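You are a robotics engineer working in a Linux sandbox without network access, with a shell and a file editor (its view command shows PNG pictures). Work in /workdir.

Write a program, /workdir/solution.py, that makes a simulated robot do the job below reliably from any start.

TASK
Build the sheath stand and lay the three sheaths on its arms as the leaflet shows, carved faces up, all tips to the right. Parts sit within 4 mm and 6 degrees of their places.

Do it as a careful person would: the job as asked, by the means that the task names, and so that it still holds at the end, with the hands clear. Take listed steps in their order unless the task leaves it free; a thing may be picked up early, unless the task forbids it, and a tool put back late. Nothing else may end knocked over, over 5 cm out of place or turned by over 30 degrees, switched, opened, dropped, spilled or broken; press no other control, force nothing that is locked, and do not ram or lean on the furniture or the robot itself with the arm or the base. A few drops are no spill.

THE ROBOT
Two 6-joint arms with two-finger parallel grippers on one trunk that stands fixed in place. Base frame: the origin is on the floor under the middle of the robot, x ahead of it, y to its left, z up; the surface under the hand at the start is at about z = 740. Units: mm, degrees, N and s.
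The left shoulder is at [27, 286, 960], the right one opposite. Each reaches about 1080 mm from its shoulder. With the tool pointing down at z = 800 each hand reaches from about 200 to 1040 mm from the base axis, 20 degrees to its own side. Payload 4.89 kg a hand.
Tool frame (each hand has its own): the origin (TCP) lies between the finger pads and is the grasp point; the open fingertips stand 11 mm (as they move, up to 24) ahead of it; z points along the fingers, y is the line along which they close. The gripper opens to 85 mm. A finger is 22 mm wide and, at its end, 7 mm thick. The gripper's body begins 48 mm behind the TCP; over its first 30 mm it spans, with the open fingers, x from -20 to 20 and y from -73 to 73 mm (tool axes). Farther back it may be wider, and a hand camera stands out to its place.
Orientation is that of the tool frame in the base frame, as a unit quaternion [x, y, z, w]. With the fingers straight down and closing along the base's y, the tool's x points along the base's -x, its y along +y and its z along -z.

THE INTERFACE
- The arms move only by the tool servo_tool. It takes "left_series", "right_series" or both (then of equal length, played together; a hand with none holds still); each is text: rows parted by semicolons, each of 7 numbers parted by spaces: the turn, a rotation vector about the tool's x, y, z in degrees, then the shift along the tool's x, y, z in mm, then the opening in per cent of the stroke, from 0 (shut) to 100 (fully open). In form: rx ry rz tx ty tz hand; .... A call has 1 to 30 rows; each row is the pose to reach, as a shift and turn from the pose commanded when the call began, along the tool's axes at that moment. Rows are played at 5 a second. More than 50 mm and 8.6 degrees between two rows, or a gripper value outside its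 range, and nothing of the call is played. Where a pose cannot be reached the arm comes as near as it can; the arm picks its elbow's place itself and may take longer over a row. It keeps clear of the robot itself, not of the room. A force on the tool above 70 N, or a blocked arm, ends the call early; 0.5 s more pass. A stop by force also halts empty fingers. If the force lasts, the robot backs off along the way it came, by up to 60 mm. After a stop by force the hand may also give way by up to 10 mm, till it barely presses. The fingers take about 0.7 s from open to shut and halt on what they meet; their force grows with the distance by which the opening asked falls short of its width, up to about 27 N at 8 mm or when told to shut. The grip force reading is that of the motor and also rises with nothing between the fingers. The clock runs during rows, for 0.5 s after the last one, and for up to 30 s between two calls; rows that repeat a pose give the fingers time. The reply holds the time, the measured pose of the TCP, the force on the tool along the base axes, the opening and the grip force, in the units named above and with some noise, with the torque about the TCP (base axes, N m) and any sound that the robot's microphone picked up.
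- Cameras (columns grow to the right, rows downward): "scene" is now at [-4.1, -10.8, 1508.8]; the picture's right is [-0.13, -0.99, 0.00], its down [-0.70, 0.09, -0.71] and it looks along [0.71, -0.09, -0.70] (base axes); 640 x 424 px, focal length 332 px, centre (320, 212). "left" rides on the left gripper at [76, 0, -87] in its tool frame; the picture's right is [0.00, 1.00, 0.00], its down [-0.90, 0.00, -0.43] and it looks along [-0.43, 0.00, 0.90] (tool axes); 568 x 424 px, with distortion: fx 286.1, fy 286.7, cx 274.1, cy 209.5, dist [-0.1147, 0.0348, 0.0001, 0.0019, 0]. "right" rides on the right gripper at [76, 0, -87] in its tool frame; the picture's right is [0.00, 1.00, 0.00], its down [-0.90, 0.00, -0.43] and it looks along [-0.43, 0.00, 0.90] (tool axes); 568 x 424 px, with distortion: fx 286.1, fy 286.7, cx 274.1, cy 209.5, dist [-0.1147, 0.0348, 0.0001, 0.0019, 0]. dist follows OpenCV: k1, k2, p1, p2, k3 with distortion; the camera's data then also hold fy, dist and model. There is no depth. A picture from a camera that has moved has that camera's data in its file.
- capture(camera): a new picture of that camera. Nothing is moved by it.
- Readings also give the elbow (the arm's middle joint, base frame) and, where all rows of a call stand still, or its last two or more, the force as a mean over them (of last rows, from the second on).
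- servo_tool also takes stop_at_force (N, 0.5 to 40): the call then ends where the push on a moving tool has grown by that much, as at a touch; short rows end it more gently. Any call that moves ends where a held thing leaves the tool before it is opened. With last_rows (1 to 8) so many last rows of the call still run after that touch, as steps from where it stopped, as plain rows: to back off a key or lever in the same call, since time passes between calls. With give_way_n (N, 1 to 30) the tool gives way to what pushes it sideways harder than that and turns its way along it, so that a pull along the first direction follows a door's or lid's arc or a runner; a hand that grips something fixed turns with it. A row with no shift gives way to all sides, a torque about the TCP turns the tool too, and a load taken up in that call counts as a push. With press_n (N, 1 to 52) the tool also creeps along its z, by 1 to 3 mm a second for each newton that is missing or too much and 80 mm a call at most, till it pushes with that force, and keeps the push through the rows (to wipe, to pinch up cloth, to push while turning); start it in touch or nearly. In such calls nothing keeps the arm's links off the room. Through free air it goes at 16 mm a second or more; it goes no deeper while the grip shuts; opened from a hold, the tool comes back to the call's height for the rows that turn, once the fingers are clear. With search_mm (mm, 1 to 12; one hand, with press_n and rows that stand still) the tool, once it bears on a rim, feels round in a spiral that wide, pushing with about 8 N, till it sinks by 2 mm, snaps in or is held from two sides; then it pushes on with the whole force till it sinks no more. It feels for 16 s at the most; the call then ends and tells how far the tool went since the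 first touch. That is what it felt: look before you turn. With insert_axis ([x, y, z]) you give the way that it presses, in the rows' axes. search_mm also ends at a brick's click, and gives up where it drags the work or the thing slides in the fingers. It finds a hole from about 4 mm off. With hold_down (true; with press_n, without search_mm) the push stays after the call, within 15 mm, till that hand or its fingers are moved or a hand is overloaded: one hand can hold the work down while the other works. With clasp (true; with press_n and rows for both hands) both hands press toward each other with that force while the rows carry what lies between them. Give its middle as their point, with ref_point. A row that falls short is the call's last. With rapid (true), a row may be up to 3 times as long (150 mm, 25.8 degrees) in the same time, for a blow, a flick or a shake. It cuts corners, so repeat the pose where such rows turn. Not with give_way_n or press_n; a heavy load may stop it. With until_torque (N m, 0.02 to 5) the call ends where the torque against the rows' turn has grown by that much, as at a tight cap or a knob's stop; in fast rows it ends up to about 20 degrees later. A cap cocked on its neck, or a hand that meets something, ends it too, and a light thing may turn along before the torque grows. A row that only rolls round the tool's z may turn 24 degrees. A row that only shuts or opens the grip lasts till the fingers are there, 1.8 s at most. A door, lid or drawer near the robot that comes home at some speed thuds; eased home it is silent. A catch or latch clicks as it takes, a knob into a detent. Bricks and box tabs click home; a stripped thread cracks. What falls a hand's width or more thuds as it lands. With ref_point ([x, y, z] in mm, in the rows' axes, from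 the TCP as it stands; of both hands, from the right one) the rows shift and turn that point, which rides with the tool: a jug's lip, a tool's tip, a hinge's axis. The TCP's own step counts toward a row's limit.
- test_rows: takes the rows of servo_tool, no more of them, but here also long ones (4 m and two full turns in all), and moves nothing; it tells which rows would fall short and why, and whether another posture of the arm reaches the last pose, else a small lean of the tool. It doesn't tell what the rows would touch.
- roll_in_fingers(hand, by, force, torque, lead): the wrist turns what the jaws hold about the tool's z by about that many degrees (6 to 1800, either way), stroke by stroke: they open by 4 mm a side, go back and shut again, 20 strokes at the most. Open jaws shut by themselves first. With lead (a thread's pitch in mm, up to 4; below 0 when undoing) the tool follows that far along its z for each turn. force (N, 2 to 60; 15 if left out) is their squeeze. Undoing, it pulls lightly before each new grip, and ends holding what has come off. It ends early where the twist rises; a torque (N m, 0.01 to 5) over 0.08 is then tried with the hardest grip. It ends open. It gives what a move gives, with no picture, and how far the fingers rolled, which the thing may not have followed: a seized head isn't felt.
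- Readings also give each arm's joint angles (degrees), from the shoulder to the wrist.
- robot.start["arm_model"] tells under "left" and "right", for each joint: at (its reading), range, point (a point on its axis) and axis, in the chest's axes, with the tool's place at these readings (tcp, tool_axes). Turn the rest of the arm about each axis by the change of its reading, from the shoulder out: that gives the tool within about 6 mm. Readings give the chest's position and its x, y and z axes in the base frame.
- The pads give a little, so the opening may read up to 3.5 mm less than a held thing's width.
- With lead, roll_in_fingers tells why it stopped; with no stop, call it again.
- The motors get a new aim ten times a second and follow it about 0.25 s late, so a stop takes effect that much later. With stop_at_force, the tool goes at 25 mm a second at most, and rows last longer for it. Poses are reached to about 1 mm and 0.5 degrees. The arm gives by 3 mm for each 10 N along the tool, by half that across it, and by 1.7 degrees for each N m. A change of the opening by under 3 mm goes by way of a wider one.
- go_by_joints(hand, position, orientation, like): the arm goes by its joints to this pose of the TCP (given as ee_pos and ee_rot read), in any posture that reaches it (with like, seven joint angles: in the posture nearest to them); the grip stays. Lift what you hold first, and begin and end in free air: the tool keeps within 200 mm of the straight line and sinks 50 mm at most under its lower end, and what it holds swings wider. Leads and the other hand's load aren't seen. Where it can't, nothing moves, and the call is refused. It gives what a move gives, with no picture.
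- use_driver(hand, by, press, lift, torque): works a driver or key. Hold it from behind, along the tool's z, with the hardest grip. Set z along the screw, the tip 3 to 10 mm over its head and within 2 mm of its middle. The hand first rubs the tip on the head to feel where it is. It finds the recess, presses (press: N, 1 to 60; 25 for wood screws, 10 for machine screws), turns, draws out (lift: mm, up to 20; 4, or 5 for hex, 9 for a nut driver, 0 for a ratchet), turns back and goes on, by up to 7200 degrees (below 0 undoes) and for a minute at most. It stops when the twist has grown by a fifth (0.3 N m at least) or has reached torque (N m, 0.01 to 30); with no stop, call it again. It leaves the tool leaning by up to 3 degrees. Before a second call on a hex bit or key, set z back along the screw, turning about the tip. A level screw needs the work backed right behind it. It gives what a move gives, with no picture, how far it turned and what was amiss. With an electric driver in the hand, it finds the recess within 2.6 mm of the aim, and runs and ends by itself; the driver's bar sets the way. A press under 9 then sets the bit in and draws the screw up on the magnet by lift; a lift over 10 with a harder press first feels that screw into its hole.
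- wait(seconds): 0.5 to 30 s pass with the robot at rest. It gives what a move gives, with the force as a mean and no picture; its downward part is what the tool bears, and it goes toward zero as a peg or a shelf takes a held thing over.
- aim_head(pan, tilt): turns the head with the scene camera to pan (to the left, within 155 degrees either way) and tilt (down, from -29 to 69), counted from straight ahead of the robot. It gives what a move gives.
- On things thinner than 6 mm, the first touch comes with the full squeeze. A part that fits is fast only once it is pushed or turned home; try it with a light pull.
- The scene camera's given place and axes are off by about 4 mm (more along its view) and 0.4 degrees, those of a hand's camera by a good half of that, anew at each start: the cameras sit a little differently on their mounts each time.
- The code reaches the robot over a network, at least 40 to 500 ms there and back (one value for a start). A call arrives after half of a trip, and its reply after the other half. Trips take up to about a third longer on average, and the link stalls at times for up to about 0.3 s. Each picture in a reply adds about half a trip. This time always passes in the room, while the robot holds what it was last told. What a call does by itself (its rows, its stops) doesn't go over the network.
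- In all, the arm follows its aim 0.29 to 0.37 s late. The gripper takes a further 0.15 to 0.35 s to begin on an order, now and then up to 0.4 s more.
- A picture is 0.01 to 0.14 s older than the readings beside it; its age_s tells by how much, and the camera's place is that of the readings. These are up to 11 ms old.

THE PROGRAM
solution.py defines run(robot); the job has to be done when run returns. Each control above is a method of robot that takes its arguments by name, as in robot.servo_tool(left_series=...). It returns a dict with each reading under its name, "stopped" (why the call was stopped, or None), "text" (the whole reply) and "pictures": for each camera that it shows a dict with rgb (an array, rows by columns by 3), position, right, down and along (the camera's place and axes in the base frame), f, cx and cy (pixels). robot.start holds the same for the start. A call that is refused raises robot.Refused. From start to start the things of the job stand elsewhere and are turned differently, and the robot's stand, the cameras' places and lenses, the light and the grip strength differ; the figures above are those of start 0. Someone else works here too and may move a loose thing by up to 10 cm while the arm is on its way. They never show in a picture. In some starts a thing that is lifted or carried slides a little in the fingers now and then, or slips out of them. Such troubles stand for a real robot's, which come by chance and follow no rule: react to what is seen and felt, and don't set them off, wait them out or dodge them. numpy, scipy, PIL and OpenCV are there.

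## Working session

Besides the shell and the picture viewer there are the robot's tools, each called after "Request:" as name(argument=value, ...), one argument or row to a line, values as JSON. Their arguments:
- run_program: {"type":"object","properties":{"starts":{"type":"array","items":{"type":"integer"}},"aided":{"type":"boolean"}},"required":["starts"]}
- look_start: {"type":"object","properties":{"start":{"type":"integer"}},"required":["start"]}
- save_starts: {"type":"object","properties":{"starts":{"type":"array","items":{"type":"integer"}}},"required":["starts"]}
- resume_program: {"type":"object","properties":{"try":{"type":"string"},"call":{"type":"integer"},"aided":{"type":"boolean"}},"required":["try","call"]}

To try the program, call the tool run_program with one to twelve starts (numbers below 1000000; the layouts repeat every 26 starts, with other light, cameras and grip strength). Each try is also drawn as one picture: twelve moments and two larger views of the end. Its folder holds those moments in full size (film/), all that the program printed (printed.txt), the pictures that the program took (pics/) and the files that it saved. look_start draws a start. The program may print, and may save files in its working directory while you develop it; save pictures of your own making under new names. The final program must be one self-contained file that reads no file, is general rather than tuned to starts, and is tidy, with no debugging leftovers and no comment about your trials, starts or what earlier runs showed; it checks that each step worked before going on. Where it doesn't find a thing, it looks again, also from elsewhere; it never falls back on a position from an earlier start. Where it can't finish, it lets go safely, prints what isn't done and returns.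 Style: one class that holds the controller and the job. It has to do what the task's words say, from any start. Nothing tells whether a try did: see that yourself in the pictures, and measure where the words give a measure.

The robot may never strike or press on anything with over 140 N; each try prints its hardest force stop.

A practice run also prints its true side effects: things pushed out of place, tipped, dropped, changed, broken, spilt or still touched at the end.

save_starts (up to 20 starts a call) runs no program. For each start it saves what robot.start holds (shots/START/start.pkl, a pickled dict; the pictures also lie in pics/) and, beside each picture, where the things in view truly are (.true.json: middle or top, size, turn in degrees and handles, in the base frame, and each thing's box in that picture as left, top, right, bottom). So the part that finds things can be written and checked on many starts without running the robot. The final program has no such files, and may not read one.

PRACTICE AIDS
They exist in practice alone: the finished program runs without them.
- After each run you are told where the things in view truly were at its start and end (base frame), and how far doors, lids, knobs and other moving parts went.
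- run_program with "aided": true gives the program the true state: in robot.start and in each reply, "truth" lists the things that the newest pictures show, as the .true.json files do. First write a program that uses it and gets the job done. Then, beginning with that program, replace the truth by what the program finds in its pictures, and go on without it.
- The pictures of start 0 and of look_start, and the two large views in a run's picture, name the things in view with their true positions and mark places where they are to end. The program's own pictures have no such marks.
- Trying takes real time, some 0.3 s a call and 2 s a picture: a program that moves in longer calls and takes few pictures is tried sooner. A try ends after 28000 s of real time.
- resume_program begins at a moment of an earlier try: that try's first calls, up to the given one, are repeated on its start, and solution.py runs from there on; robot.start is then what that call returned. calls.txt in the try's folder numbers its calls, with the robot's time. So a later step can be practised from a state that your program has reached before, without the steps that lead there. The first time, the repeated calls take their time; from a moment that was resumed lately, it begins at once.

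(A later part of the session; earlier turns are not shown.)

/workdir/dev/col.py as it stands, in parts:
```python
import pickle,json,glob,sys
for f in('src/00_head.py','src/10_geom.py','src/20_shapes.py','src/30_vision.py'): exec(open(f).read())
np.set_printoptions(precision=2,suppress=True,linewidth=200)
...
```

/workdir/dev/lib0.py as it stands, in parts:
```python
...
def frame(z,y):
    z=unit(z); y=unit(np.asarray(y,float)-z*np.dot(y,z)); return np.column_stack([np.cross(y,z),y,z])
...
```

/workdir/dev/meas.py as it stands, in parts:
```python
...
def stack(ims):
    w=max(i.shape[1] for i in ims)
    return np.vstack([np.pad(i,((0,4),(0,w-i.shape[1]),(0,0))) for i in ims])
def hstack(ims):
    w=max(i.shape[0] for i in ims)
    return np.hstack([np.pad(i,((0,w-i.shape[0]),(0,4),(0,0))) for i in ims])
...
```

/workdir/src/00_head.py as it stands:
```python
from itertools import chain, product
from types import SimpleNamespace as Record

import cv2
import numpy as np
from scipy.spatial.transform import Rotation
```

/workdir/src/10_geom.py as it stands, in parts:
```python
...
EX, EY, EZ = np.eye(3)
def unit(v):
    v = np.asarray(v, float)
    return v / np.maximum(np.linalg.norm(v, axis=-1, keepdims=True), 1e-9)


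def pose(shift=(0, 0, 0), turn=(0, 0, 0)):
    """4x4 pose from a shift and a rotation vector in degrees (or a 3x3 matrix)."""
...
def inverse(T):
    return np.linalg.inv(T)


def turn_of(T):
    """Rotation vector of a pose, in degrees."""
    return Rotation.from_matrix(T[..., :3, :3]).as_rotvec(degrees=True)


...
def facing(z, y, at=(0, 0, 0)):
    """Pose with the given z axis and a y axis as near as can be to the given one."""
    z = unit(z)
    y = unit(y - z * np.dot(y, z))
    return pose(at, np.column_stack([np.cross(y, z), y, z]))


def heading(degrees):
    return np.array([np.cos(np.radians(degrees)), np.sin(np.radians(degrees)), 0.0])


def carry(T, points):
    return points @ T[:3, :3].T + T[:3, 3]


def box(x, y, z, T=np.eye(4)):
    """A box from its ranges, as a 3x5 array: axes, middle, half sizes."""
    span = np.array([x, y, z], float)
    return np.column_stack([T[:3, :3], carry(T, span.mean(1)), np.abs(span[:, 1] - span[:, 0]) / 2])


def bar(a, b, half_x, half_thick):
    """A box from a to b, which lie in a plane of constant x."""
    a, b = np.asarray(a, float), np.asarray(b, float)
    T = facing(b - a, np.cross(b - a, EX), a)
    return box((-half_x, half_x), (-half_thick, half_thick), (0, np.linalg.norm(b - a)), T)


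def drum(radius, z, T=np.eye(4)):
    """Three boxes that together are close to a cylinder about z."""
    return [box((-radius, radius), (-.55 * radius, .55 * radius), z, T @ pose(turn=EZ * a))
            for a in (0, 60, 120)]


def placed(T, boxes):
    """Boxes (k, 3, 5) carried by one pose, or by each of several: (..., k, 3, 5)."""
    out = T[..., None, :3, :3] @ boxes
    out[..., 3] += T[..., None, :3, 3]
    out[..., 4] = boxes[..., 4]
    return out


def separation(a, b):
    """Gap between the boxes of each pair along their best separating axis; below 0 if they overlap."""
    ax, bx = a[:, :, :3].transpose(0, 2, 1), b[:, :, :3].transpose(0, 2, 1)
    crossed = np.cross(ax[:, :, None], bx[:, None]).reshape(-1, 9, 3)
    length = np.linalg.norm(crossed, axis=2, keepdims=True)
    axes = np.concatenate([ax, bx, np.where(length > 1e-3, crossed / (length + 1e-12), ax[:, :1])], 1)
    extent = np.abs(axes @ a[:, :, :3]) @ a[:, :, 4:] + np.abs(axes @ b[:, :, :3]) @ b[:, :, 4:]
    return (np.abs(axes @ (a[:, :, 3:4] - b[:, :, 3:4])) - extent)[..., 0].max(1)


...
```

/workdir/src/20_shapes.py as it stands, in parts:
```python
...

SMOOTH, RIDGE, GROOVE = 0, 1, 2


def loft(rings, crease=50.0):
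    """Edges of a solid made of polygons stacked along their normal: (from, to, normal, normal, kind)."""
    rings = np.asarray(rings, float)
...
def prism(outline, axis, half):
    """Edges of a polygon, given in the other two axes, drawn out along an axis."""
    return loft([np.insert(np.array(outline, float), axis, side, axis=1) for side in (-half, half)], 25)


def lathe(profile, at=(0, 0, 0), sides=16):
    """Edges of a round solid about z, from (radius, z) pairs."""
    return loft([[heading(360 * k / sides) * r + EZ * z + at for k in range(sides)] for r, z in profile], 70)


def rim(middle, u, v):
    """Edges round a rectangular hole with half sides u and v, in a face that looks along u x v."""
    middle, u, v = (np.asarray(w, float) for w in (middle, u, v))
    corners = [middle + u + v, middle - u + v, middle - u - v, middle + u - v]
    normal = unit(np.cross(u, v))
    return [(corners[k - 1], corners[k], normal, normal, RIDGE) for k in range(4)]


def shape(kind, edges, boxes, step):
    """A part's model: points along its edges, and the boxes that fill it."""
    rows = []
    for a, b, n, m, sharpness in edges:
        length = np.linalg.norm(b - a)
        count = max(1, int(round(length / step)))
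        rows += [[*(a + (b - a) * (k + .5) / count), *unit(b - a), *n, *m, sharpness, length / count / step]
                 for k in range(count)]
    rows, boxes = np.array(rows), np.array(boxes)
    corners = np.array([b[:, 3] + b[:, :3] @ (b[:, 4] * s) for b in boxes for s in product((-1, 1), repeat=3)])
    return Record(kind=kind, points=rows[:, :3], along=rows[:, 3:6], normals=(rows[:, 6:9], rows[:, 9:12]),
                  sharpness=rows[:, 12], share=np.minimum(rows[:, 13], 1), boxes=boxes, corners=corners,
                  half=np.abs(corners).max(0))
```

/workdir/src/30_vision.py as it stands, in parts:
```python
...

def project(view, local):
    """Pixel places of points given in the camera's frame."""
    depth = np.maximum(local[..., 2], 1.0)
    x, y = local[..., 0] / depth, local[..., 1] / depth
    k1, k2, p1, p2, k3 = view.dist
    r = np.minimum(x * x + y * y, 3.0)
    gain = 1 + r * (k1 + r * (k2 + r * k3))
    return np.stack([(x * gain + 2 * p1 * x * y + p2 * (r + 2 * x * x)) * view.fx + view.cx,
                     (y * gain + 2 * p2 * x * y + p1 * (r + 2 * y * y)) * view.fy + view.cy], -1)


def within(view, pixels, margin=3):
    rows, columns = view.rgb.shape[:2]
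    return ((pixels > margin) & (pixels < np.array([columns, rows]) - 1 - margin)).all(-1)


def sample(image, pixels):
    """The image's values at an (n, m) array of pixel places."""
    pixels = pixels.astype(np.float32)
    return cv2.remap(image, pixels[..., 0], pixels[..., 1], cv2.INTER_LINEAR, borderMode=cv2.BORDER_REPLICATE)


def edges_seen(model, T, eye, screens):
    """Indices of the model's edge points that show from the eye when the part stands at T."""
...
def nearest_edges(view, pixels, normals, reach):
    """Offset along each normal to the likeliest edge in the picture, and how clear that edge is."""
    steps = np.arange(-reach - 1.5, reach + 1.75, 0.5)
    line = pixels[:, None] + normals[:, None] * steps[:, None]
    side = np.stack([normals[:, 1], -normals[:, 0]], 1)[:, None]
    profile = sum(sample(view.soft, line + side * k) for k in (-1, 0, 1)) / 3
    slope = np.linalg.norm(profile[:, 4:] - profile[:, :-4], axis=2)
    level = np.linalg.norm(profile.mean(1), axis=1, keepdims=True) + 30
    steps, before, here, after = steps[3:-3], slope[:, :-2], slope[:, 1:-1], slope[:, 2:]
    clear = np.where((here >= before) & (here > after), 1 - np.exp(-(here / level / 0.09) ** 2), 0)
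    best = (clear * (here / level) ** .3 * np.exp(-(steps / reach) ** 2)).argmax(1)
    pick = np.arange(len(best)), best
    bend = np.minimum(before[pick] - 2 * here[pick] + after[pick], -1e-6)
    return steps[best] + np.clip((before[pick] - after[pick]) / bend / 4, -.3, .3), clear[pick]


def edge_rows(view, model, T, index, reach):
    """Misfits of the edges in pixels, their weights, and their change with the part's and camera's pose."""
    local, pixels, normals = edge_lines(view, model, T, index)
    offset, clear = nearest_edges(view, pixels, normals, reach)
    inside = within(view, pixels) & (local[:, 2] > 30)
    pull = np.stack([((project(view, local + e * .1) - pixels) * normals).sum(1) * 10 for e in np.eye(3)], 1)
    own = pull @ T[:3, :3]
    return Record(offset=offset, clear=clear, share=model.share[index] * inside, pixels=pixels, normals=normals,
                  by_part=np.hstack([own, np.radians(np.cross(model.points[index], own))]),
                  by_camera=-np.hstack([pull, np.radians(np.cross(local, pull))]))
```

View /workdir/v/a.png

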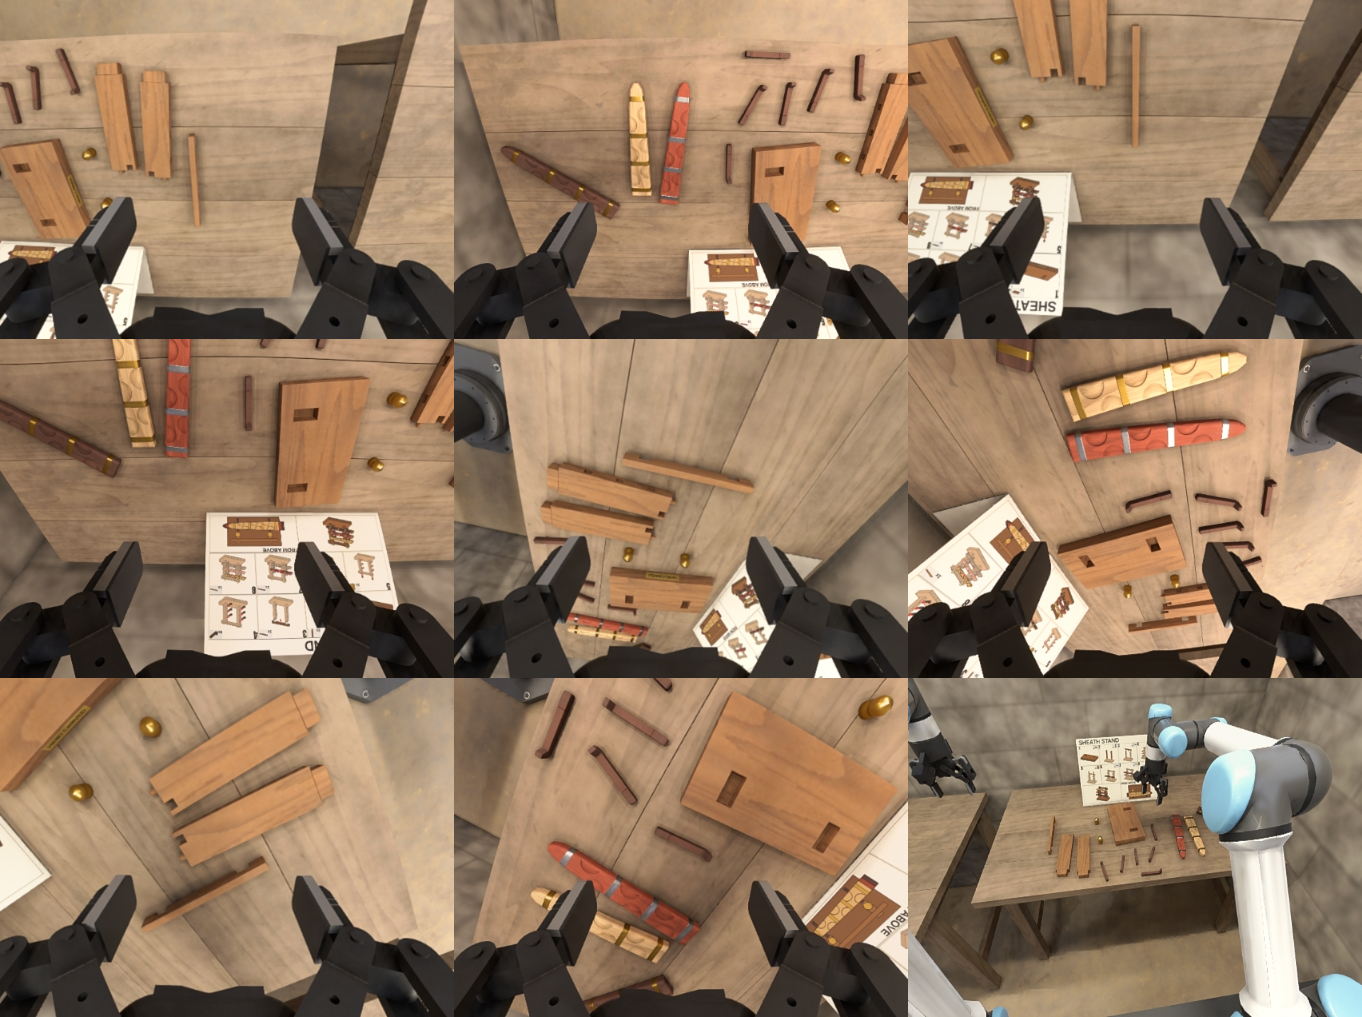

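```bash
cd /workdir; python3 - <<'E'
s=open('src/20_shapes.py').read()
s=s[:s.index('def shape(')]
s+='''def shape(stuff, edges, boxes, step, rests, pinches, core=None, balance=(0, 0, 0)):
    """A part's model.

    rests: the part's axes that can point up when it lies on the table.
    pinches: (closing axis, width, points between the fingers).
    core: boxes inside the part, where its boxes stand out beyond its edges.
    """
    rows = []
    for a, b, n, m, sharpness in edges:
        length = np.linalg.norm(b - a)
        count = max(1, int(round(length / step)))
        rows += [[*(a + (b - a) * (k + .5) / count), *unit(b - a), *n, *m, sharpness, length / count / step]
                 for k in range(count)]
    rows, boxes = np.array(rows), np.array(boxes)
    corners = corners_of(boxes).reshape(-1, 3)
    return Record(stuff=stuff, points=rows[:, :3], along=rows[:, 3:6], normals=(rows[:, 6:9], rows[:, 9:12]),
                  sharpness=rows[:, 12], share=np.minimum(rows[:, 13], 1), boxes=boxes, corners=corners,
                  core=boxes if core is None else np.array(core), half=np.abs(corners).max(0),
                  rests=rests, pinches=pinches, balance=np.array(balance, float))


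def base_shape():
    edges = prism([(-125, -70), (125, -70), (125, 70), (-125, 70)], 2, 14)
    for x in (-POST_X, POST_X):
        edges += rim((x, POST_Y, 14), EX * 10.4, EY * 20.4)
    boxes = [box((-125, 125), (-70, 7.6), (-14, 14)), box((-125, 125), (48.4, 70), (-14, 14)),
             box((-125, 125), (7.6, 48.4), (-14, -6))]
    boxes += [box(x, (7.6, 48.4), (-6, 14)) for x in ((-125, -85.4), (-64.6, 64.6), (85.4, 125))]
    return shape("oak", edges, boxes, 5, [EZ], [(EX, 39.6, [(x, POST_Y, 5) for x in (-105.2, 105.2)])],
                 core=[box((-125, 125), (-70, 70), (-14, 14))])


def upright_shape():
    edges = prism([(-20, -113), (20, -113), (20, -93), (27, -93), (27, 101.6), (20.4, 101.6), (20.4, 88.6),
                   (7.6, 88.6), (7.6, 101.6), (-27, 101.6), (-27, -93), (-20, -93)], 0, 10)
    edges += lathe([(4, 101.6), (4, 111), (2.5, 113)], EY * DOWEL_Y, 12)
    for z in HOLES_Z:
        edges += rim((0, -27, z), EX * 5.5, EZ * 6.5)
    boxes = [box((-10, 10), (-20, 20), (-113, -93)), box((-10, 10), (-27, 27), (-93, 88.6)),
             box((-10, 10), (-27, 7.6), (88.6, 101.6)), box((-10, 10), (20.4, 27), (88.6, 101.6)),
             box((-3, 3), (DOWEL_Y - 3, DOWEL_Y + 3), (101.6, 113))]
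    points = [(0, 0, z) for z in range(-60, 61, 15)]
    return shape("oak", edges, boxes, 3, [EX, -EX, EY, -EY], [(EY, 54, points), (EX, 20, points)])


def rail_shape():
    side = [(110, 13), (110, -13), (85.7, -13), (85.7, 0), (64.3, 0), (64.3, -13)]
    edges = prism(side + [(-x, z) for x, z in side[::-1]], 1, 6)
    boxes = [box((-110, 110), (-6, 6), (0, 13))]
    boxes += [box(x, (-6, 6), (-13, 0)) for x in ((-110, -85.7), (-64.3, 64.3), (85.7, 110))]
    points = [(x, 0, 0) for x in range(-45, 46, 15)]
    return shape("oak", edges, boxes, 3, [EZ, -EZ, EY], [(EY, 12, points), (EZ, 26, points)])


def arm_shape():
    edges = prism([(42.7, -11.5), (42.7, .3), (-32.3, .3), (-37.2, 11.2), (-42.7, 11.2), (-42.7, -5),
                   (-36.3, -11.5)], 0, 5)
    boxes = [box((-5, 5), (-36.3, 42.7), (-11.5, .3)), box((-5, 5), (-42.7, -36.3), (-5, 11.2))]
    points = [(0, y, -5.6) for y in (-20, -10, 0, 15, 30)]
    return shape("rosewood", edges, boxes, 2, [EZ, EX, -EX], [(EX, 10, points), (EZ, 12, points)],
                 balance=(0, -3, -5))


def finial_shape():
    edges = lathe([(11, -14.5), (10.9, -6.6), (8.5, -1.5), (10.8, 3.6), (10.7, 7.4), (7.4, 12), (1, 14.5)],
                  sides=24)
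    return shape("brass", edges, drum(11, (-14.5, 14)), 2, [EZ, EX], [(EY, 22, [(0, 0, 0)])],
                 core=[box((-5, 5), (-5, 5), (-14, 12))])


def sheath_shape(stuff, half):
    """A sheath with its tip toward +x and its carved face toward +z."""
    sections = np.array([(-half, 21.7, 9.7), (half - 34.5, 14.5, 9.3), (half - 17, 10.8, 9), (half, 3.4, 4.7)])

    def breadth(x):
        return np.interp(x, sections[:, 0], sections[:, 1])

    rings = [[(x, sy * (w - c * (1 - np.cos(a))), sz * (t - c * (1 - np.sin(a))))
              for sy, sz in ((1, 1), (-1, 1), (-1, -1), (1, -1)) for a in np.radians([0, 45, 90][::sy * sz])]
             for x, w, t in sections for c in [min(3.5, w / 4)]]
    edges = loft(rings, 60)
    for share, side, up in product((.065, .327, .58, .882), (-5, 5), (1, -1)):
        x = half * (2 * share - 1) + side
        ends = [np.array([x, s * (breadth(x) - 4), 9.8 * up]) for s in (-1, 1)]
        edges.append((*ends, EZ * up, EZ * up, RIDGE))
    cuts = np.r_[np.linspace(-half, half - 34.5, 6), half - 17, half]
    boxes = [box(x, (-breadth(np.mean(x)), breadth(np.mean(x))), (-10, 10)) for x in zip(cuts, cuts[1:])]
    places = np.arange(-half + 20, half - 35, 10)
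    pinches = [(EY, 2 * breadth(x - 8), [(x, 0, 0)]) for x in places] + [(EZ, 19, [(x, 0, 0) for x in places[::2]])]
    return shape(stuff, edges, boxes, 4, [EZ, -EZ], pinches, core=[box((-half, half - 30), (-12, 12), (-7, 7))],
                 balance=(-12, 0, 0))


KIT = {"base": base_shape(), "upright": upright_shape(), "rail": rail_shape(), "arm": arm_shape(),
       "finial": finial_shape(), "dark sheath": sheath_shape("rosewood", 145),
       "red sheath": sheath_shape("red", 132.5), "pale sheath": sheath_shape("pale", 120)}
'''
s=s.replace("SMOOTH, RIDGE, GROOVE = 0, 1, 2\n","""SMOOTH, RIDGE, GROOVE = 0, 1, 2
POST_X, POST_Y = 75.0, 28.0         # the mortises on the base: x to the right, y to the back
DOWEL_Y = -12.0                     # on an upright, from its middle
HOLES_Z = (-47.4, 7.7, 62.7)
""")
open('src/20_shapes.py','w').write(s)
s=open('src/10_geom.py').read()
s=s.replace('def separation(','''def corners_of(boxes):
    signs = np.array(list(product((-1, 1), repeat=3)))
    return boxes[:, None, :, 3] + (signs * boxes[:, None, :, 4]) @ boxes[:, :, :3].transpose(0, 2, 1)


def separation(''')
open('src/10_geom.py','w').write(s)
E
cat >> src/00_head.py <<'E'

HANDS = ("left", "right")
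TABLE = 740.0
E
sed -i 's/^from itertools/from functools import lru_cache\nfrom itertools/' src/00_head.py
cat > src/25_robot.py <<'E'


# ---------------------------------------------------------------- the robot's body

SHOULDER = np.array([60.0, 420.0, 960.0])       # of the left arm; the right one is its mirror image
UPPER_ARM, FOREARM, WRIST_SIDE, WRIST, TOOL = 425.0, 392.0, 134.0, 100.0, 242.0
JOINT_LOW = np.array([-80, -40, 17, 5, 14, -171])
JOINT_HIGH = np.array([80, 105, 150, 265, 145, 171])
MIRROR = {"left": np.eye(4), "right": np.diag([1.0, -1, 1, 1])}
STROKE = 85.0
CAMERA = facing((-.431, 0, .9024), np.array([-.9024, 0, -.431]), (76, 0, -87))


def fingertip(width):
    """How far the fingertips stand ahead of the TCP at this opening."""
    return np.sqrt(57.15 ** 2 - (width / 2 - 4.9) ** 2) - 32.6


@lru_cache(maxsize=None)
def gripper(width):
    """Boxes round a hand, in the tool's frame, at an opening in whole mm; the four of the fingers come first."""
    half, tip = width / 2, fingertip(width)
    fingers, links = [], []
    for s in (1, -1):
        knee = (0, s * (57 + half * .2), -58 - half * .45)
        fingers += [box((-11, 11), (s * half, s * (half + 7)), (tip - 38, tip)),
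                    box((-9, 9), (s * half, s * (half + 12)), (tip - 38, tip - 4))]
        links += [box((-14, 14), (s * (half + 1), s * (half + 28)), (tip - 51, tip - 38)),
                  bar((0, s * (half + 8), tip - 40), (0, s * 12.7, -77), 20, 7),
                  bar((0, s * (half + 24), tip - 43), knee, 14, 8), bar(knee, (0, s * 30, -82), 14, 8)]
    body = [box((-20, 20), (-24, 24), (-80, -47)), box((-20, 20), (-43, 43), (-95, -66)),
            box((-61, -30), (-19, 19), (-113, -76)), box((-22, 22), (-14, 14), (-24, 3), CAMERA),
            box((30, 70), (-12, 12), (-122, -98))]
    return np.array(fingers + links + body + drum(39, (-190, -84)) + drum(43, (-298, -190)))


def hand_boxes(width):
    return gripper(int(round(min(max(width, 0), STROKE))))


def joints(hand, T):
    """Joint angles (..., 6) for tool poses, with the elbow up; the elbow's is 0 where a pose is too far."""
    T = MIRROR[hand] @ T @ MIRROR[hand]
    z = T[..., :3, 2]
    wrist = T[..., :3, 3] - TOOL * z - SHOULDER
    away = np.maximum(np.hypot(wrist[..., 0], wrist[..., 1]), WRIST_SIDE)
    pan = np.arctan2(wrist[..., 1], wrist[..., 0]) + np.arcsin(WRIST_SIDE / away)
    c, s = np.cos(pan), np.sin(pan)
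    swing = np.arccos(np.clip(z[..., 0] * s - z[..., 1] * c, -1, 1))
    pitch = np.arctan2(-z[..., 0] * c - z[..., 1] * s, -z[..., 2])
    out = wrist[..., 0] * c + wrist[..., 1] * s - WRIST * np.cos(pitch)
    up = wrist[..., 2] + WRIST * np.sin(pitch)
    elbow = np.arccos(np.clip((out ** 2 + up ** 2 - UPPER_ARM ** 2 - FOREARM ** 2) / (2 * UPPER_ARM * FOREARM), -1, 1))
    lift = np.arctan2(out, up) - np.arctan2(FOREARM * np.sin(elbow), UPPER_ARM + FOREARM * np.cos(elbow))
    axis = np.stack([c * np.cos(pitch), s * np.cos(pitch), -np.sin(pitch)], -1)
    roll = np.arctan2((axis * T[..., :3, 1]).sum(-1), -(axis * T[..., :3, 0]).sum(-1))
    return np.degrees(np.stack([-pan, lift, elbow, lift + elbow - pitch, swing, -roll], -1))


def leeway(q):
    """Degrees that the tightest joint has left; below 0 where the pose is out of reach."""
    return np.minimum(q - JOINT_LOW, JOINT_HIGH - q).min(-1)


def posture(hand, q):
    """Tool poses (n, 4, 4) and boxes round the arm's links (n, 5, 3, 5) for joint angles (n, 6)."""
    pan, lift, elbow, bend, swing, roll = np.radians(q).T[:, :, None]
    out, side = np.cos(pan) * EX - np.sin(pan) * EY, np.sin(pan) * EX + np.cos(pan) * EY
    upper, lower, axis = (np.sin(a) * out + np.cos(a) * EZ
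                          for a in (lift, lift + elbow, lift + elbow - bend + np.pi / 2))
    at_elbow = SHOULDER + UPPER_ARM * upper
    at_wrist = at_elbow + FOREARM * lower
    z = np.sin(swing) * np.cross(side, axis) - np.cos(swing) * side
    x = -np.cos(roll) * axis + np.sin(roll) * np.cross(z, axis)
    T = np.tile(np.eye(4), (len(q), 1, 1))
    T[:, :3] = np.stack([x, np.cross(z, x), z, at_wrist - WRIST_SIDE * side + WRIST * axis + TOOL * z], -1)
    links = [(upper, SHOULDER + UPPER_ARM / 2 * upper - 138 * side, (55, 55, UPPER_ARM / 2)),
             (lower, at_elbow - 72 * side, (58, 130, 58)),
             (lower, at_elbow + FOREARM / 2 * lower - 7 * side, (42, 42, FOREARM / 2)),
             (axis, at_wrist - 20 * side, (41, 75, 41)), (axis, at_wrist - WRIST_SIDE * side, (41, 41, 60))]
    boxes = np.stack([np.stack([np.cross(side, along), side, along, middle, np.broadcast_to(half, middle.shape)], -1)
                      for along, middle, half in links], 1)
    return MIRROR[hand] @ T @ MIRROR[hand], placed(MIRROR[hand], boxes)


def limb(hand, T, width):
    """Boxes round one arm and its hand."""
    return np.concatenate([placed(T, hand_boxes(width)), posture(hand, joints(hand, T[None]))[1][0]])
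E
python3 - <<'E'
s=open('/workdir/src/30_vision.py').read()
s=s.replace('''def project(view''','''# Hues as (log red/green, log green/blue), counted from the table's own: the two ends of each one's range.
HUES = {"table": ((0, 0), (.01, .01)), "oak": ((.13, .13), (.22, .27)), "rosewood": ((.12, -.055), (.21, -.03)),
        "red": ((.38, .02), (.65, .08)), "pale": ((.02, .115), (.05, .17)), "brass": ((-.02, .3), (.25, 1.2)),
        "grey": ((-.13, -.11), (-.3, -.35))}
COLOUR_AXES = np.array([[.5, .6, .4], [1.8, -1.8, 0], [.5, .9, -1.4]], np.float32)


def hues_of(rgb):
    """For each pixel: log red/green, log green/blue and log brightness."""
    r, g, b = cv2.split(np.log(cv2.GaussianBlur(rgb.astype(np.float32), (0, 0), .7) + 4))
    return np.dstack([r - g, g - b, g])


def commonest(hues, start, radii):
    """The densest hue near a first guess, with its brightness."""
    for radius in radii:
        near = np.linalg.norm(hues[:, :2] - start[:2], axis=1) < radius
        if near.sum() > 300:
            start = np.median(hues[near], axis=0)
    return start


def materials(hues, table):
    """For each material, a picture of how likely each pixel is to show it."""
    light = hues[..., 2] - table[2]
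    u, v = hues[..., 0] - table[0] + .06 * light, hues[..., 1] - table[1] + .04 * light
    spread = .028 + .9 * np.exp(-hues[..., 2])
    odds = {}
    for name, (a, b) in HUES.items():
        du, dv = b[0] - a[0], b[1] - a[1]
        share = np.clip(((u - a[0]) * du + (v - a[1]) * dv) / (du * du + dv * dv), 0, 1)
        miss = np.hypot(u - a[0] - share * du, v - a[1] - share * dv) / spread
        odds[name] = (1 + miss * miss / 6) ** -4 * (.3 if name == "brass" else 1)
    odds["pale"] = odds["pale"] / (1 + np.exp(-(light + .25) * 8))
    total = sum(odds.values()) + 1e-3
    shares = {name: (p / total).astype(np.float32) for name, p in odds.items()}
    shares["paper"] = (shares["grey"] * (light > .1)).astype(np.float32)
    return shares


def project(view''')
s=s.replace('''    return Record(offset=offset, clear=clear, share''','''    own_stuff = sample(view.stuff[model.stuff], pixels[:, None] + normals[:, None] * [[-1.5], [1.5]]).max(1)
    return Record(offset=offset, clear=clear, own_stuff=own_stuff, share''').replace("share=model.share[index] * inside, pixels=pixels, normals=normals,","share=model.share[index] * inside,\n                  pixels=pixels,")
s=s.replace("level = np.linalg.norm(profile.mean(1), axis=1, keepdims=True) + 30","level = profile[..., :1].mean(1) + 30")
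s+='''

def outline_mask(view, boxes):
    """Picture mask of what the boxes cover."""
    mask = np.zeros(view.rgb.shape[:2], np.uint8)
    if len(boxes):
        for local in carry(inverse(view.T), corners_of(boxes)):
            if local[:, 2].min() > 8:
                hull = cv2.convexHull(np.round(project(view, local) * 4).astype(np.int32))
                cv2.fillConvexPoly(mask, hull, 1, shift=2)
    return mask


def plan_view(views, stuff, grid, screens):
    """How surely each point of a level grid shows the material (-1 to 1; 0 where no picture sees it)."""
    total, weights = np.zeros(grid.shape[:2]), np.zeros(grid.shape[:2])
    for view in views:
        blind = cv2.dilate(outline_mask(view, np.concatenate([screens, view.body])), np.ones((3, 3), np.uint8))
        local = carry(inverse(view.T), grid)
        pixels = project(view, local)
        seen = within(view, pixels) & (local[..., 2] > 30) & (sample(blind, pixels) == 0)
        weight = seen * ((view.T[2, 3] - grid[0, 0, 2]) / np.linalg.norm(local, axis=-1)) ** 4
        total += weight * (2 * sample(view.stuff[stuff], pixels) - 1)
        weights += weight
    return (total / (weights + .01)).astype(np.float32)


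def matches(evidence, cell, half, count):
    """The best places for a rectangle on a plan view: (score, row, column, heading)."""
    reach = int(np.hypot(*half) / cell) + 7
    i, j = np.mgrid[-reach:reach + 1, -reach:reach + 1] * cell
    best, turns = np.full(evidence.shape, -9.0), np.zeros(evidence.shape)
    for turn in np.arange(0, 180, 5) if half[0] > 1.5 * half[1] else [0]:
        c, s, _ = heading(turn)
        beyond = np.maximum(np.abs(i * c + j * s) - half[0], np.abs(j * c - i * s) - half[1])
        inner, outer = beyond < 0, (beyond > 4) & (beyond < 11)
        kernel = (inner / inner.sum() - .5 * outer / outer.sum()).astype(np.float32)
        score = cv2.filter2D(evidence, -1, kernel, borderType=cv2.BORDER_CONSTANT) / 1.5
        turns[score > best] = turn
        best = np.maximum(best, score)
    found = []
    for _ in range(count):
        row, column = np.unravel_index(best.argmax(), best.shape)
        found.append((best[row, column], row, column, turns[row, column]))
        across, along = np.mgrid[:best.shape[0], :best.shape[1]]
        c, s, _ = heading(turns[row, column])
        i, j = (across - row) * cell, (along - column) * cell
        best[(np.abs(i * c + j * s) < half[0]) & (np.abs(j * c - i * s) < half[1] + 8)] = -9
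    return found


def lying(model, up, at, turn, level=TABLE):
    """Pose of a part that rests with one of its axes up and its longest level axis at a heading."""
    long = np.eye(3)[np.argmax(model.half * (np.abs(up) < .5))]
    T = facing(EZ, heading(turn)) @ inverse(facing(up, long))
    T[:3, 3] = at[0], at[1], level - (model.corners @ up).min()
    return T


def firmness(shifts, turns):
    """Weights for a fit, from how far each shift (mm) and turn (degrees) may well be off."""
    return np.diag(1 / np.concatenate([np.broadcast_to(shifts, 3), np.broadcast_to(turns, 3)]) ** 2.0)


def firmness_about(axis, along, across, about, tilt):
    """The same, for a thing that can go wrong in one way along an axis and in another across it."""
    one = np.outer(axis, axis)
    weights = np.zeros((6, 6))
    weights[:3, :3] = one / along ** 2 + (np.eye(3) - one) / across ** 2
    weights[3:, 3:] = one / about ** 2 + (np.eye(3) - one) / tilt ** 2
    return weights


def resting(T):
    """Fit weights for a part that lies on the table."""
    return firmness_about(T[2, :3], .03, 30, 20, .03)


def fit(guesses, views, reaches, calibrate=False):
    """Moves each guess (model, T, firm, screens, hand) till its edges lie on those in the pictures.

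    A guess with a hand has its T in that tool's frame. Each guess gets a score from 0 to 1, the
    amount of edge in sight and the fit's weights. With calibrate, the hand cameras' mounts are fitted too,
    and their corrections returned.
    """
    size = 12 + 6 * len(guesses)
    mounts = {hand: np.eye(4) for hand in HANDS}
    firsts = [guess.T for guess in guesses]
    for round_, reach in enumerate((*reaches, reaches[-1])):
        normal, pull = np.zeros((size, size)), np.zeros(size)
        blocks = [(mounts[hand], np.eye(4), firmness(3, .4)) for hand in HANDS]
        blocks += [(guess.T, first, guess.firm) for guess, first in zip(guesses, firsts)]
        for k, (now, first, firm) in enumerate(blocks):
            back = inverse(now) @ first
            normal[6 * k:6 * k + 6, 6 * k:6 * k + 6] = firm
            pull[6 * k:6 * k + 6] = firm @ np.r_[back[:3, 3], turn_of(back)]
        for k, guess in enumerate(guesses):
            guess.score = guess.seen = 0.0
            if round_ % 3 == 0:
                guess.shown = {}
            for n, view in enumerate(views):
                eye = view.T @ mounts[view.hand]
                T = view.tools[guess.hand] @ guess.T if guess.hand else guess.T
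                if n not in guess.shown:
                    guess.shown[n] = edges_seen(guess.model, T, eye[:3, 3], np.concatenate([guess.screens, view.body]))
                if len(guess.shown[n]) < 4:
                    continue
                rows = edge_rows(view, guess.model, inverse(eye) @ T, guess.shown[n], reach)
                weight = rows.clear * rows.share / (1 + (rows.offset * 3.5 / reach) ** 2) ** 2
                change = np.hstack([rows.by_camera * calibrate, rows.by_part])
                slots = np.r_[np.arange(6) + 6 * HANDS.index(view.hand), np.arange(6) + 12 + 6 * k]
                normal[np.ix_(slots, slots)] += change.T @ (change * weight[:, None])
                pull[slots] += change.T @ (weight * rows.offset)
                agree = rows.clear * np.exp(-(rows.offset / 1.2) ** 2) * (.5 + .5 * rows.own_stuff)
                guess.score += rows.share @ agree
                guess.seen += rows.share.sum()
            guess.score /= guess.seen + 3
            guess.weights = normal[12 + 6 * k:18 + 6 * k, 12 + 6 * k:18 + 6 * k]
        if round_ < len(reaches):
            steps = [pose(step[:3], step[3:]) for step in np.linalg.solve(normal, pull).reshape(-1, 6)]
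            mounts = {hand: mounts[hand] @ step for hand, step in zip(HANDS, steps)}
            for guess, step in zip(guesses, steps[2:]):
                guess.T = guess.T @ step
    return mounts
'''
open('/workdir/src/30_vision.py','w').write(s)
E
cat > dev/load.py <<'E'
import os;os.environ['OPENBLAS_NUM_THREADS']='1'
import glob,pickle,json,sys,time
for f in sorted(glob.glob('/workdir/src/*.py')): exec(compile(open(f).read(),f,'exec'))
np.set_printoptions(precision=2,suppress=True,linewidth=200)
E
cat > dev/t.py <<'E'
exec(open('dev/load.py').read())
q=np.array([[10,30,80,120,70,50.],[-20,50,40,200,120,-100]])
for h in HANDS: print(joints(h,posture(h,q)[0]))
L=[l[1] for l in pickle.load(open('runs/006_start23/log.pkl','rb'))]
def mk(c):
    R=np.column_stack([c['right'],c['down'],c['along']]);u,_,v=np.linalg.svd(R)
    return Record(rgb=c['rgb'],T=pose(c['position'],u@v),fx=c['f'],fy=c.get('fy',c['f']),cx=c['cx'],cy=c['cy'],dist=c.get('dist',[0]*5))
out=[]
def ov(v,B):
    m=outline_mask(v,B);im=np.clip(v.rgb[:,:,::-1]*1.4,0,255).astype('u1');im[cv2.morphologyEx(m,cv2.MORPH_GRADIENT,np.ones((2,2),'u1'))>0]=(0,255,0);return cv2.resize(im,(568,424))
for i,w in((3,0),(10,39.5)):
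    v=mk(L[i]);out.append(ov(v,placed(v.T@inverse(CAMERA),hand_boxes(w))))
for i,y,w in((0,0,85),(4,90,26)):
    v=mk(L[i]);out.append(ov(v,np.concatenate([placed(v.T@inverse(CAMERA),hand_boxes(85)),limb('right',facing(-EZ,heading(90+y),(559,-130.7,949.7)),w)])))
d=pickle.load(open('shots/3/start.pkl','rb'));v=mk(d['pictures']['scene'])
out.append(ov(v,np.concatenate([limb(h,facing(-EZ,EY,d[h+'_ee_pos']),85) for h in HANDS])))
v=mk(pickle.load(open('runs/007_start0/log.pkl','rb'))[3][1]);H=hues_of(v.rgb);t=commonest(H.reshape(-1,3)[::9],np.median(H[:240].reshape(-1,3),0),(.1,.06,.04,.03));M=materials(H,t)
C=dict(table=(90,90,90),oak=(0,128,255),rosewood=(160,0,160),red=(0,0,255),pale=(255,200,100),brass=(0,255,255),paper=(255,255,255))
out.append(np.clip(sum(M[k][...,None]*np.array(c) for k,c in C.items()),0,255).astype('u1'))
cv2.imwrite('v/a.png',np.vstack([np.hstack(out[:3]),np.hstack(out[3:])]))
E
rm -f v/a.png; python3 dev/t.py
```

```text
[[  10.   30.   80.  120.   70.   50.]
 [ -20.   50.   40.  200.  120. -100.]]
[[  10.   30.   80.  120.   70.   50.]
 [ -20.   50.   40.  200.  120. -100.]]
```

View /workdir/v/a.png

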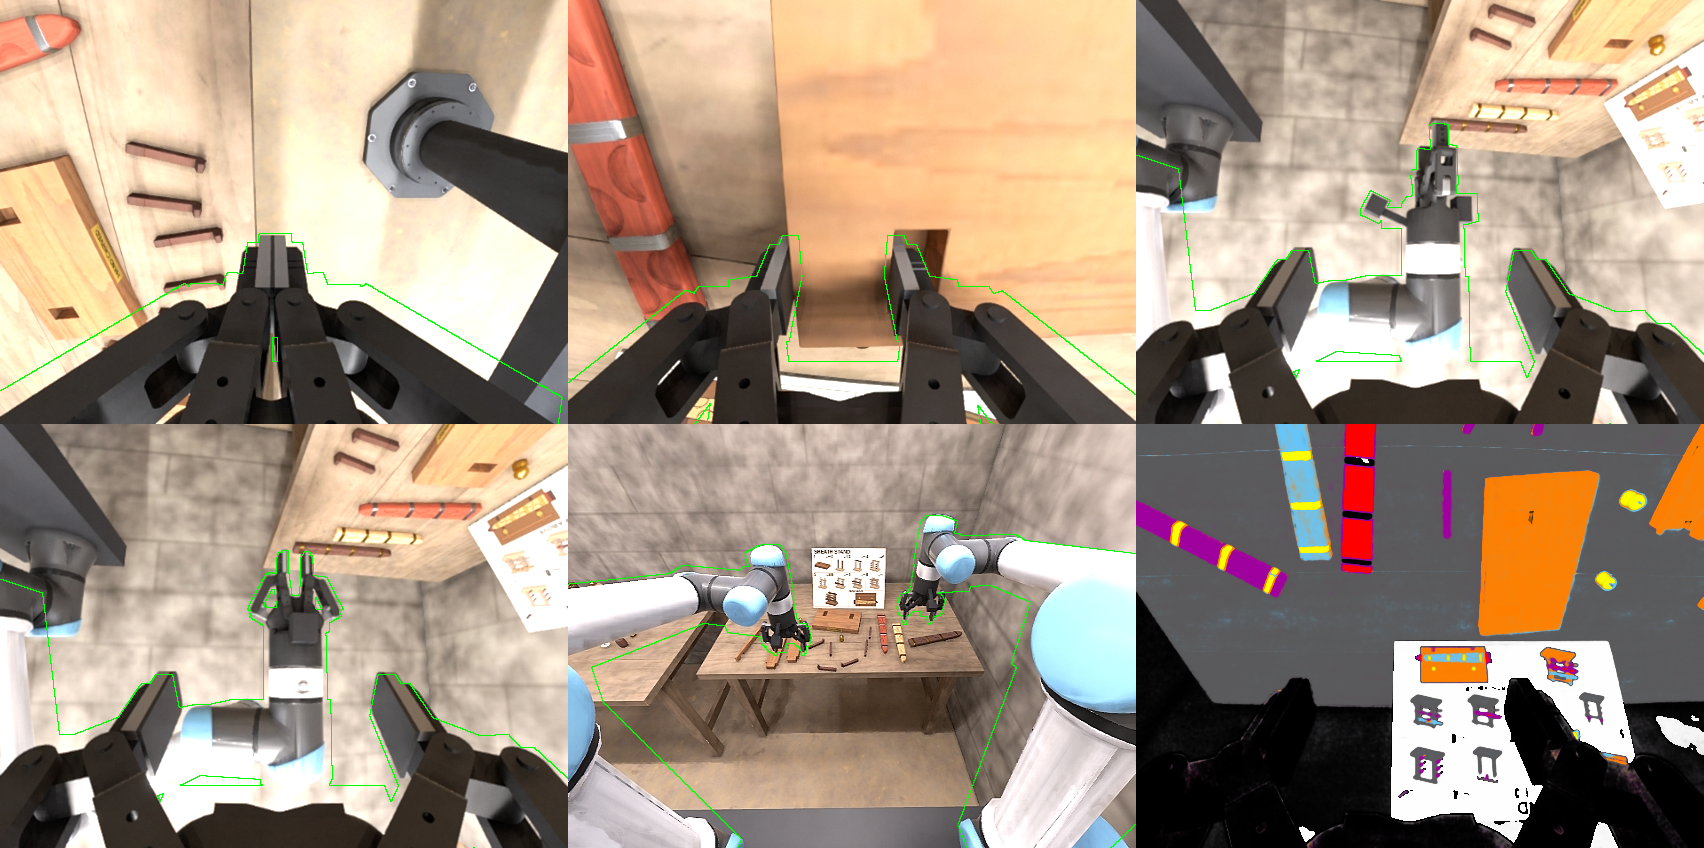

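```bash
cd /workdir && ls -la . src dev runs && wc -l src/*.py
```

```text
.:
total 52
drwxr-xr-x  9 agent agent 4096 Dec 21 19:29 .
drwxr-xr-x 22 root  root  4096 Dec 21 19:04 ..
drwxr-xr-x  2 agent agent 4096 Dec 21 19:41 dev
drwxr-xr-x  2 agent agent 4096 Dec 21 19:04 pics
drwxr-xr-x 12 agent agent 4096 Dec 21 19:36 runs
drwxr-xr-x 28 agent agent 4096 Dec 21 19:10 shots
-rw-r--r--  1 agent agent 4600 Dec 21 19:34 solution.py
drwxr-xr-x  2 agent agent 4096 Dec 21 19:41 src
drwxr-xr-x  3 agent agent 4096 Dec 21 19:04 start0
-rw-r--r--  1 agent agent  802 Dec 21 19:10 tab.py
drwxr-xr-x  2 agent agent 4096 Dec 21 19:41 v

dev:
total 56
drwxr-xr-x 2 agent agent 4096 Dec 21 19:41 .
drwxr-xr-x 9 agent agent 4096 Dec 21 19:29 ..
-rw-r--r-- 1 agent agent 2415 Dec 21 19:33 col.py
-rw-r--r-- 1 agent agent 1561 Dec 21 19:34 e1.py
-rw-r--r-- 1 agent agent 4585 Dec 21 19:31 fitdims.py
-rw-r--r-- 1 agent agent  982 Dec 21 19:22 kin.py
-rw-r--r-- 1 agent agent 2708 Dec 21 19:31 kit0.py
-rw-r--r-- 1 agent agent 3039 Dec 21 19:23 lib0.py
-rw-r--r-- 1 agent agent  231 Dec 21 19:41 load.py
-rw-r--r-- 1 agent agent  922 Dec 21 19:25 m1.py
-rw-r--r-- 1 agent agent 1519 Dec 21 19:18 meas.py
-rw-r--r-- 1 agent agent  423 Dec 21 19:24 sheet.py
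-rw-r--r-- 1 agent agent 1584 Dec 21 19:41 t.py

runs:
total 48
drwxr-xr-x 12 agent agent 4096 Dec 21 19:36 .
drwxr-xr-x  9 agent agent 4096 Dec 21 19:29 ..
drwxr-xr-x  3 agent agent 4096 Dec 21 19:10 003_start1
drwxr-xr-x  4 agent agent 4096 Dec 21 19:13 004_start2
drwxr-xr-x  4 agent agent 4096 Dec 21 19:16 005_start2
drwxr-xr-x  4 agent agent 4096 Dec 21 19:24 006_start23
drwxr-xr-x  4 agent agent 4096 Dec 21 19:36 007_start0
drwxr-xr-x  4 agent agent 4096 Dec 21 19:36 007_start1
drwxr-xr-x  4 agent agent 4096 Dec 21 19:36 007_start10
drwxr-xr-x  4 agent agent 4096 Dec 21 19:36 007_start12
drwxr-xr-x  4 agent agent 4096 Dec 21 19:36 007_start25
drwxr-xr-x  4 agent agent 4096 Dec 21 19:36 007_start6

src:
total 48
drwxr-xr-x 2 agent agent  4096 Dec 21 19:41 .
drwxr-xr-x 9 agent agent  4096 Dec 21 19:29 ..
-rw-r--r-- 1 agent agent   230 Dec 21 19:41 00_head.py
-rw-r--r-- 1 agent agent  4850 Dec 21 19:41 10_geom.py
-rw-r--r-- 1 agent agent  7409 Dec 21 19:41 20_shapes.py
-rw-r--r-- 1 agent agent  4780 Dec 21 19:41 25_robot.py
-rw-r--r-- 1 agent agent 12277 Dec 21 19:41 30_vision.py
   10 src/00_head.py
  135 src/10_geom.py
  143 src/20_shapes.py
   88 src/25_robot.py
  240 src/30_vision.py
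  616 total
```

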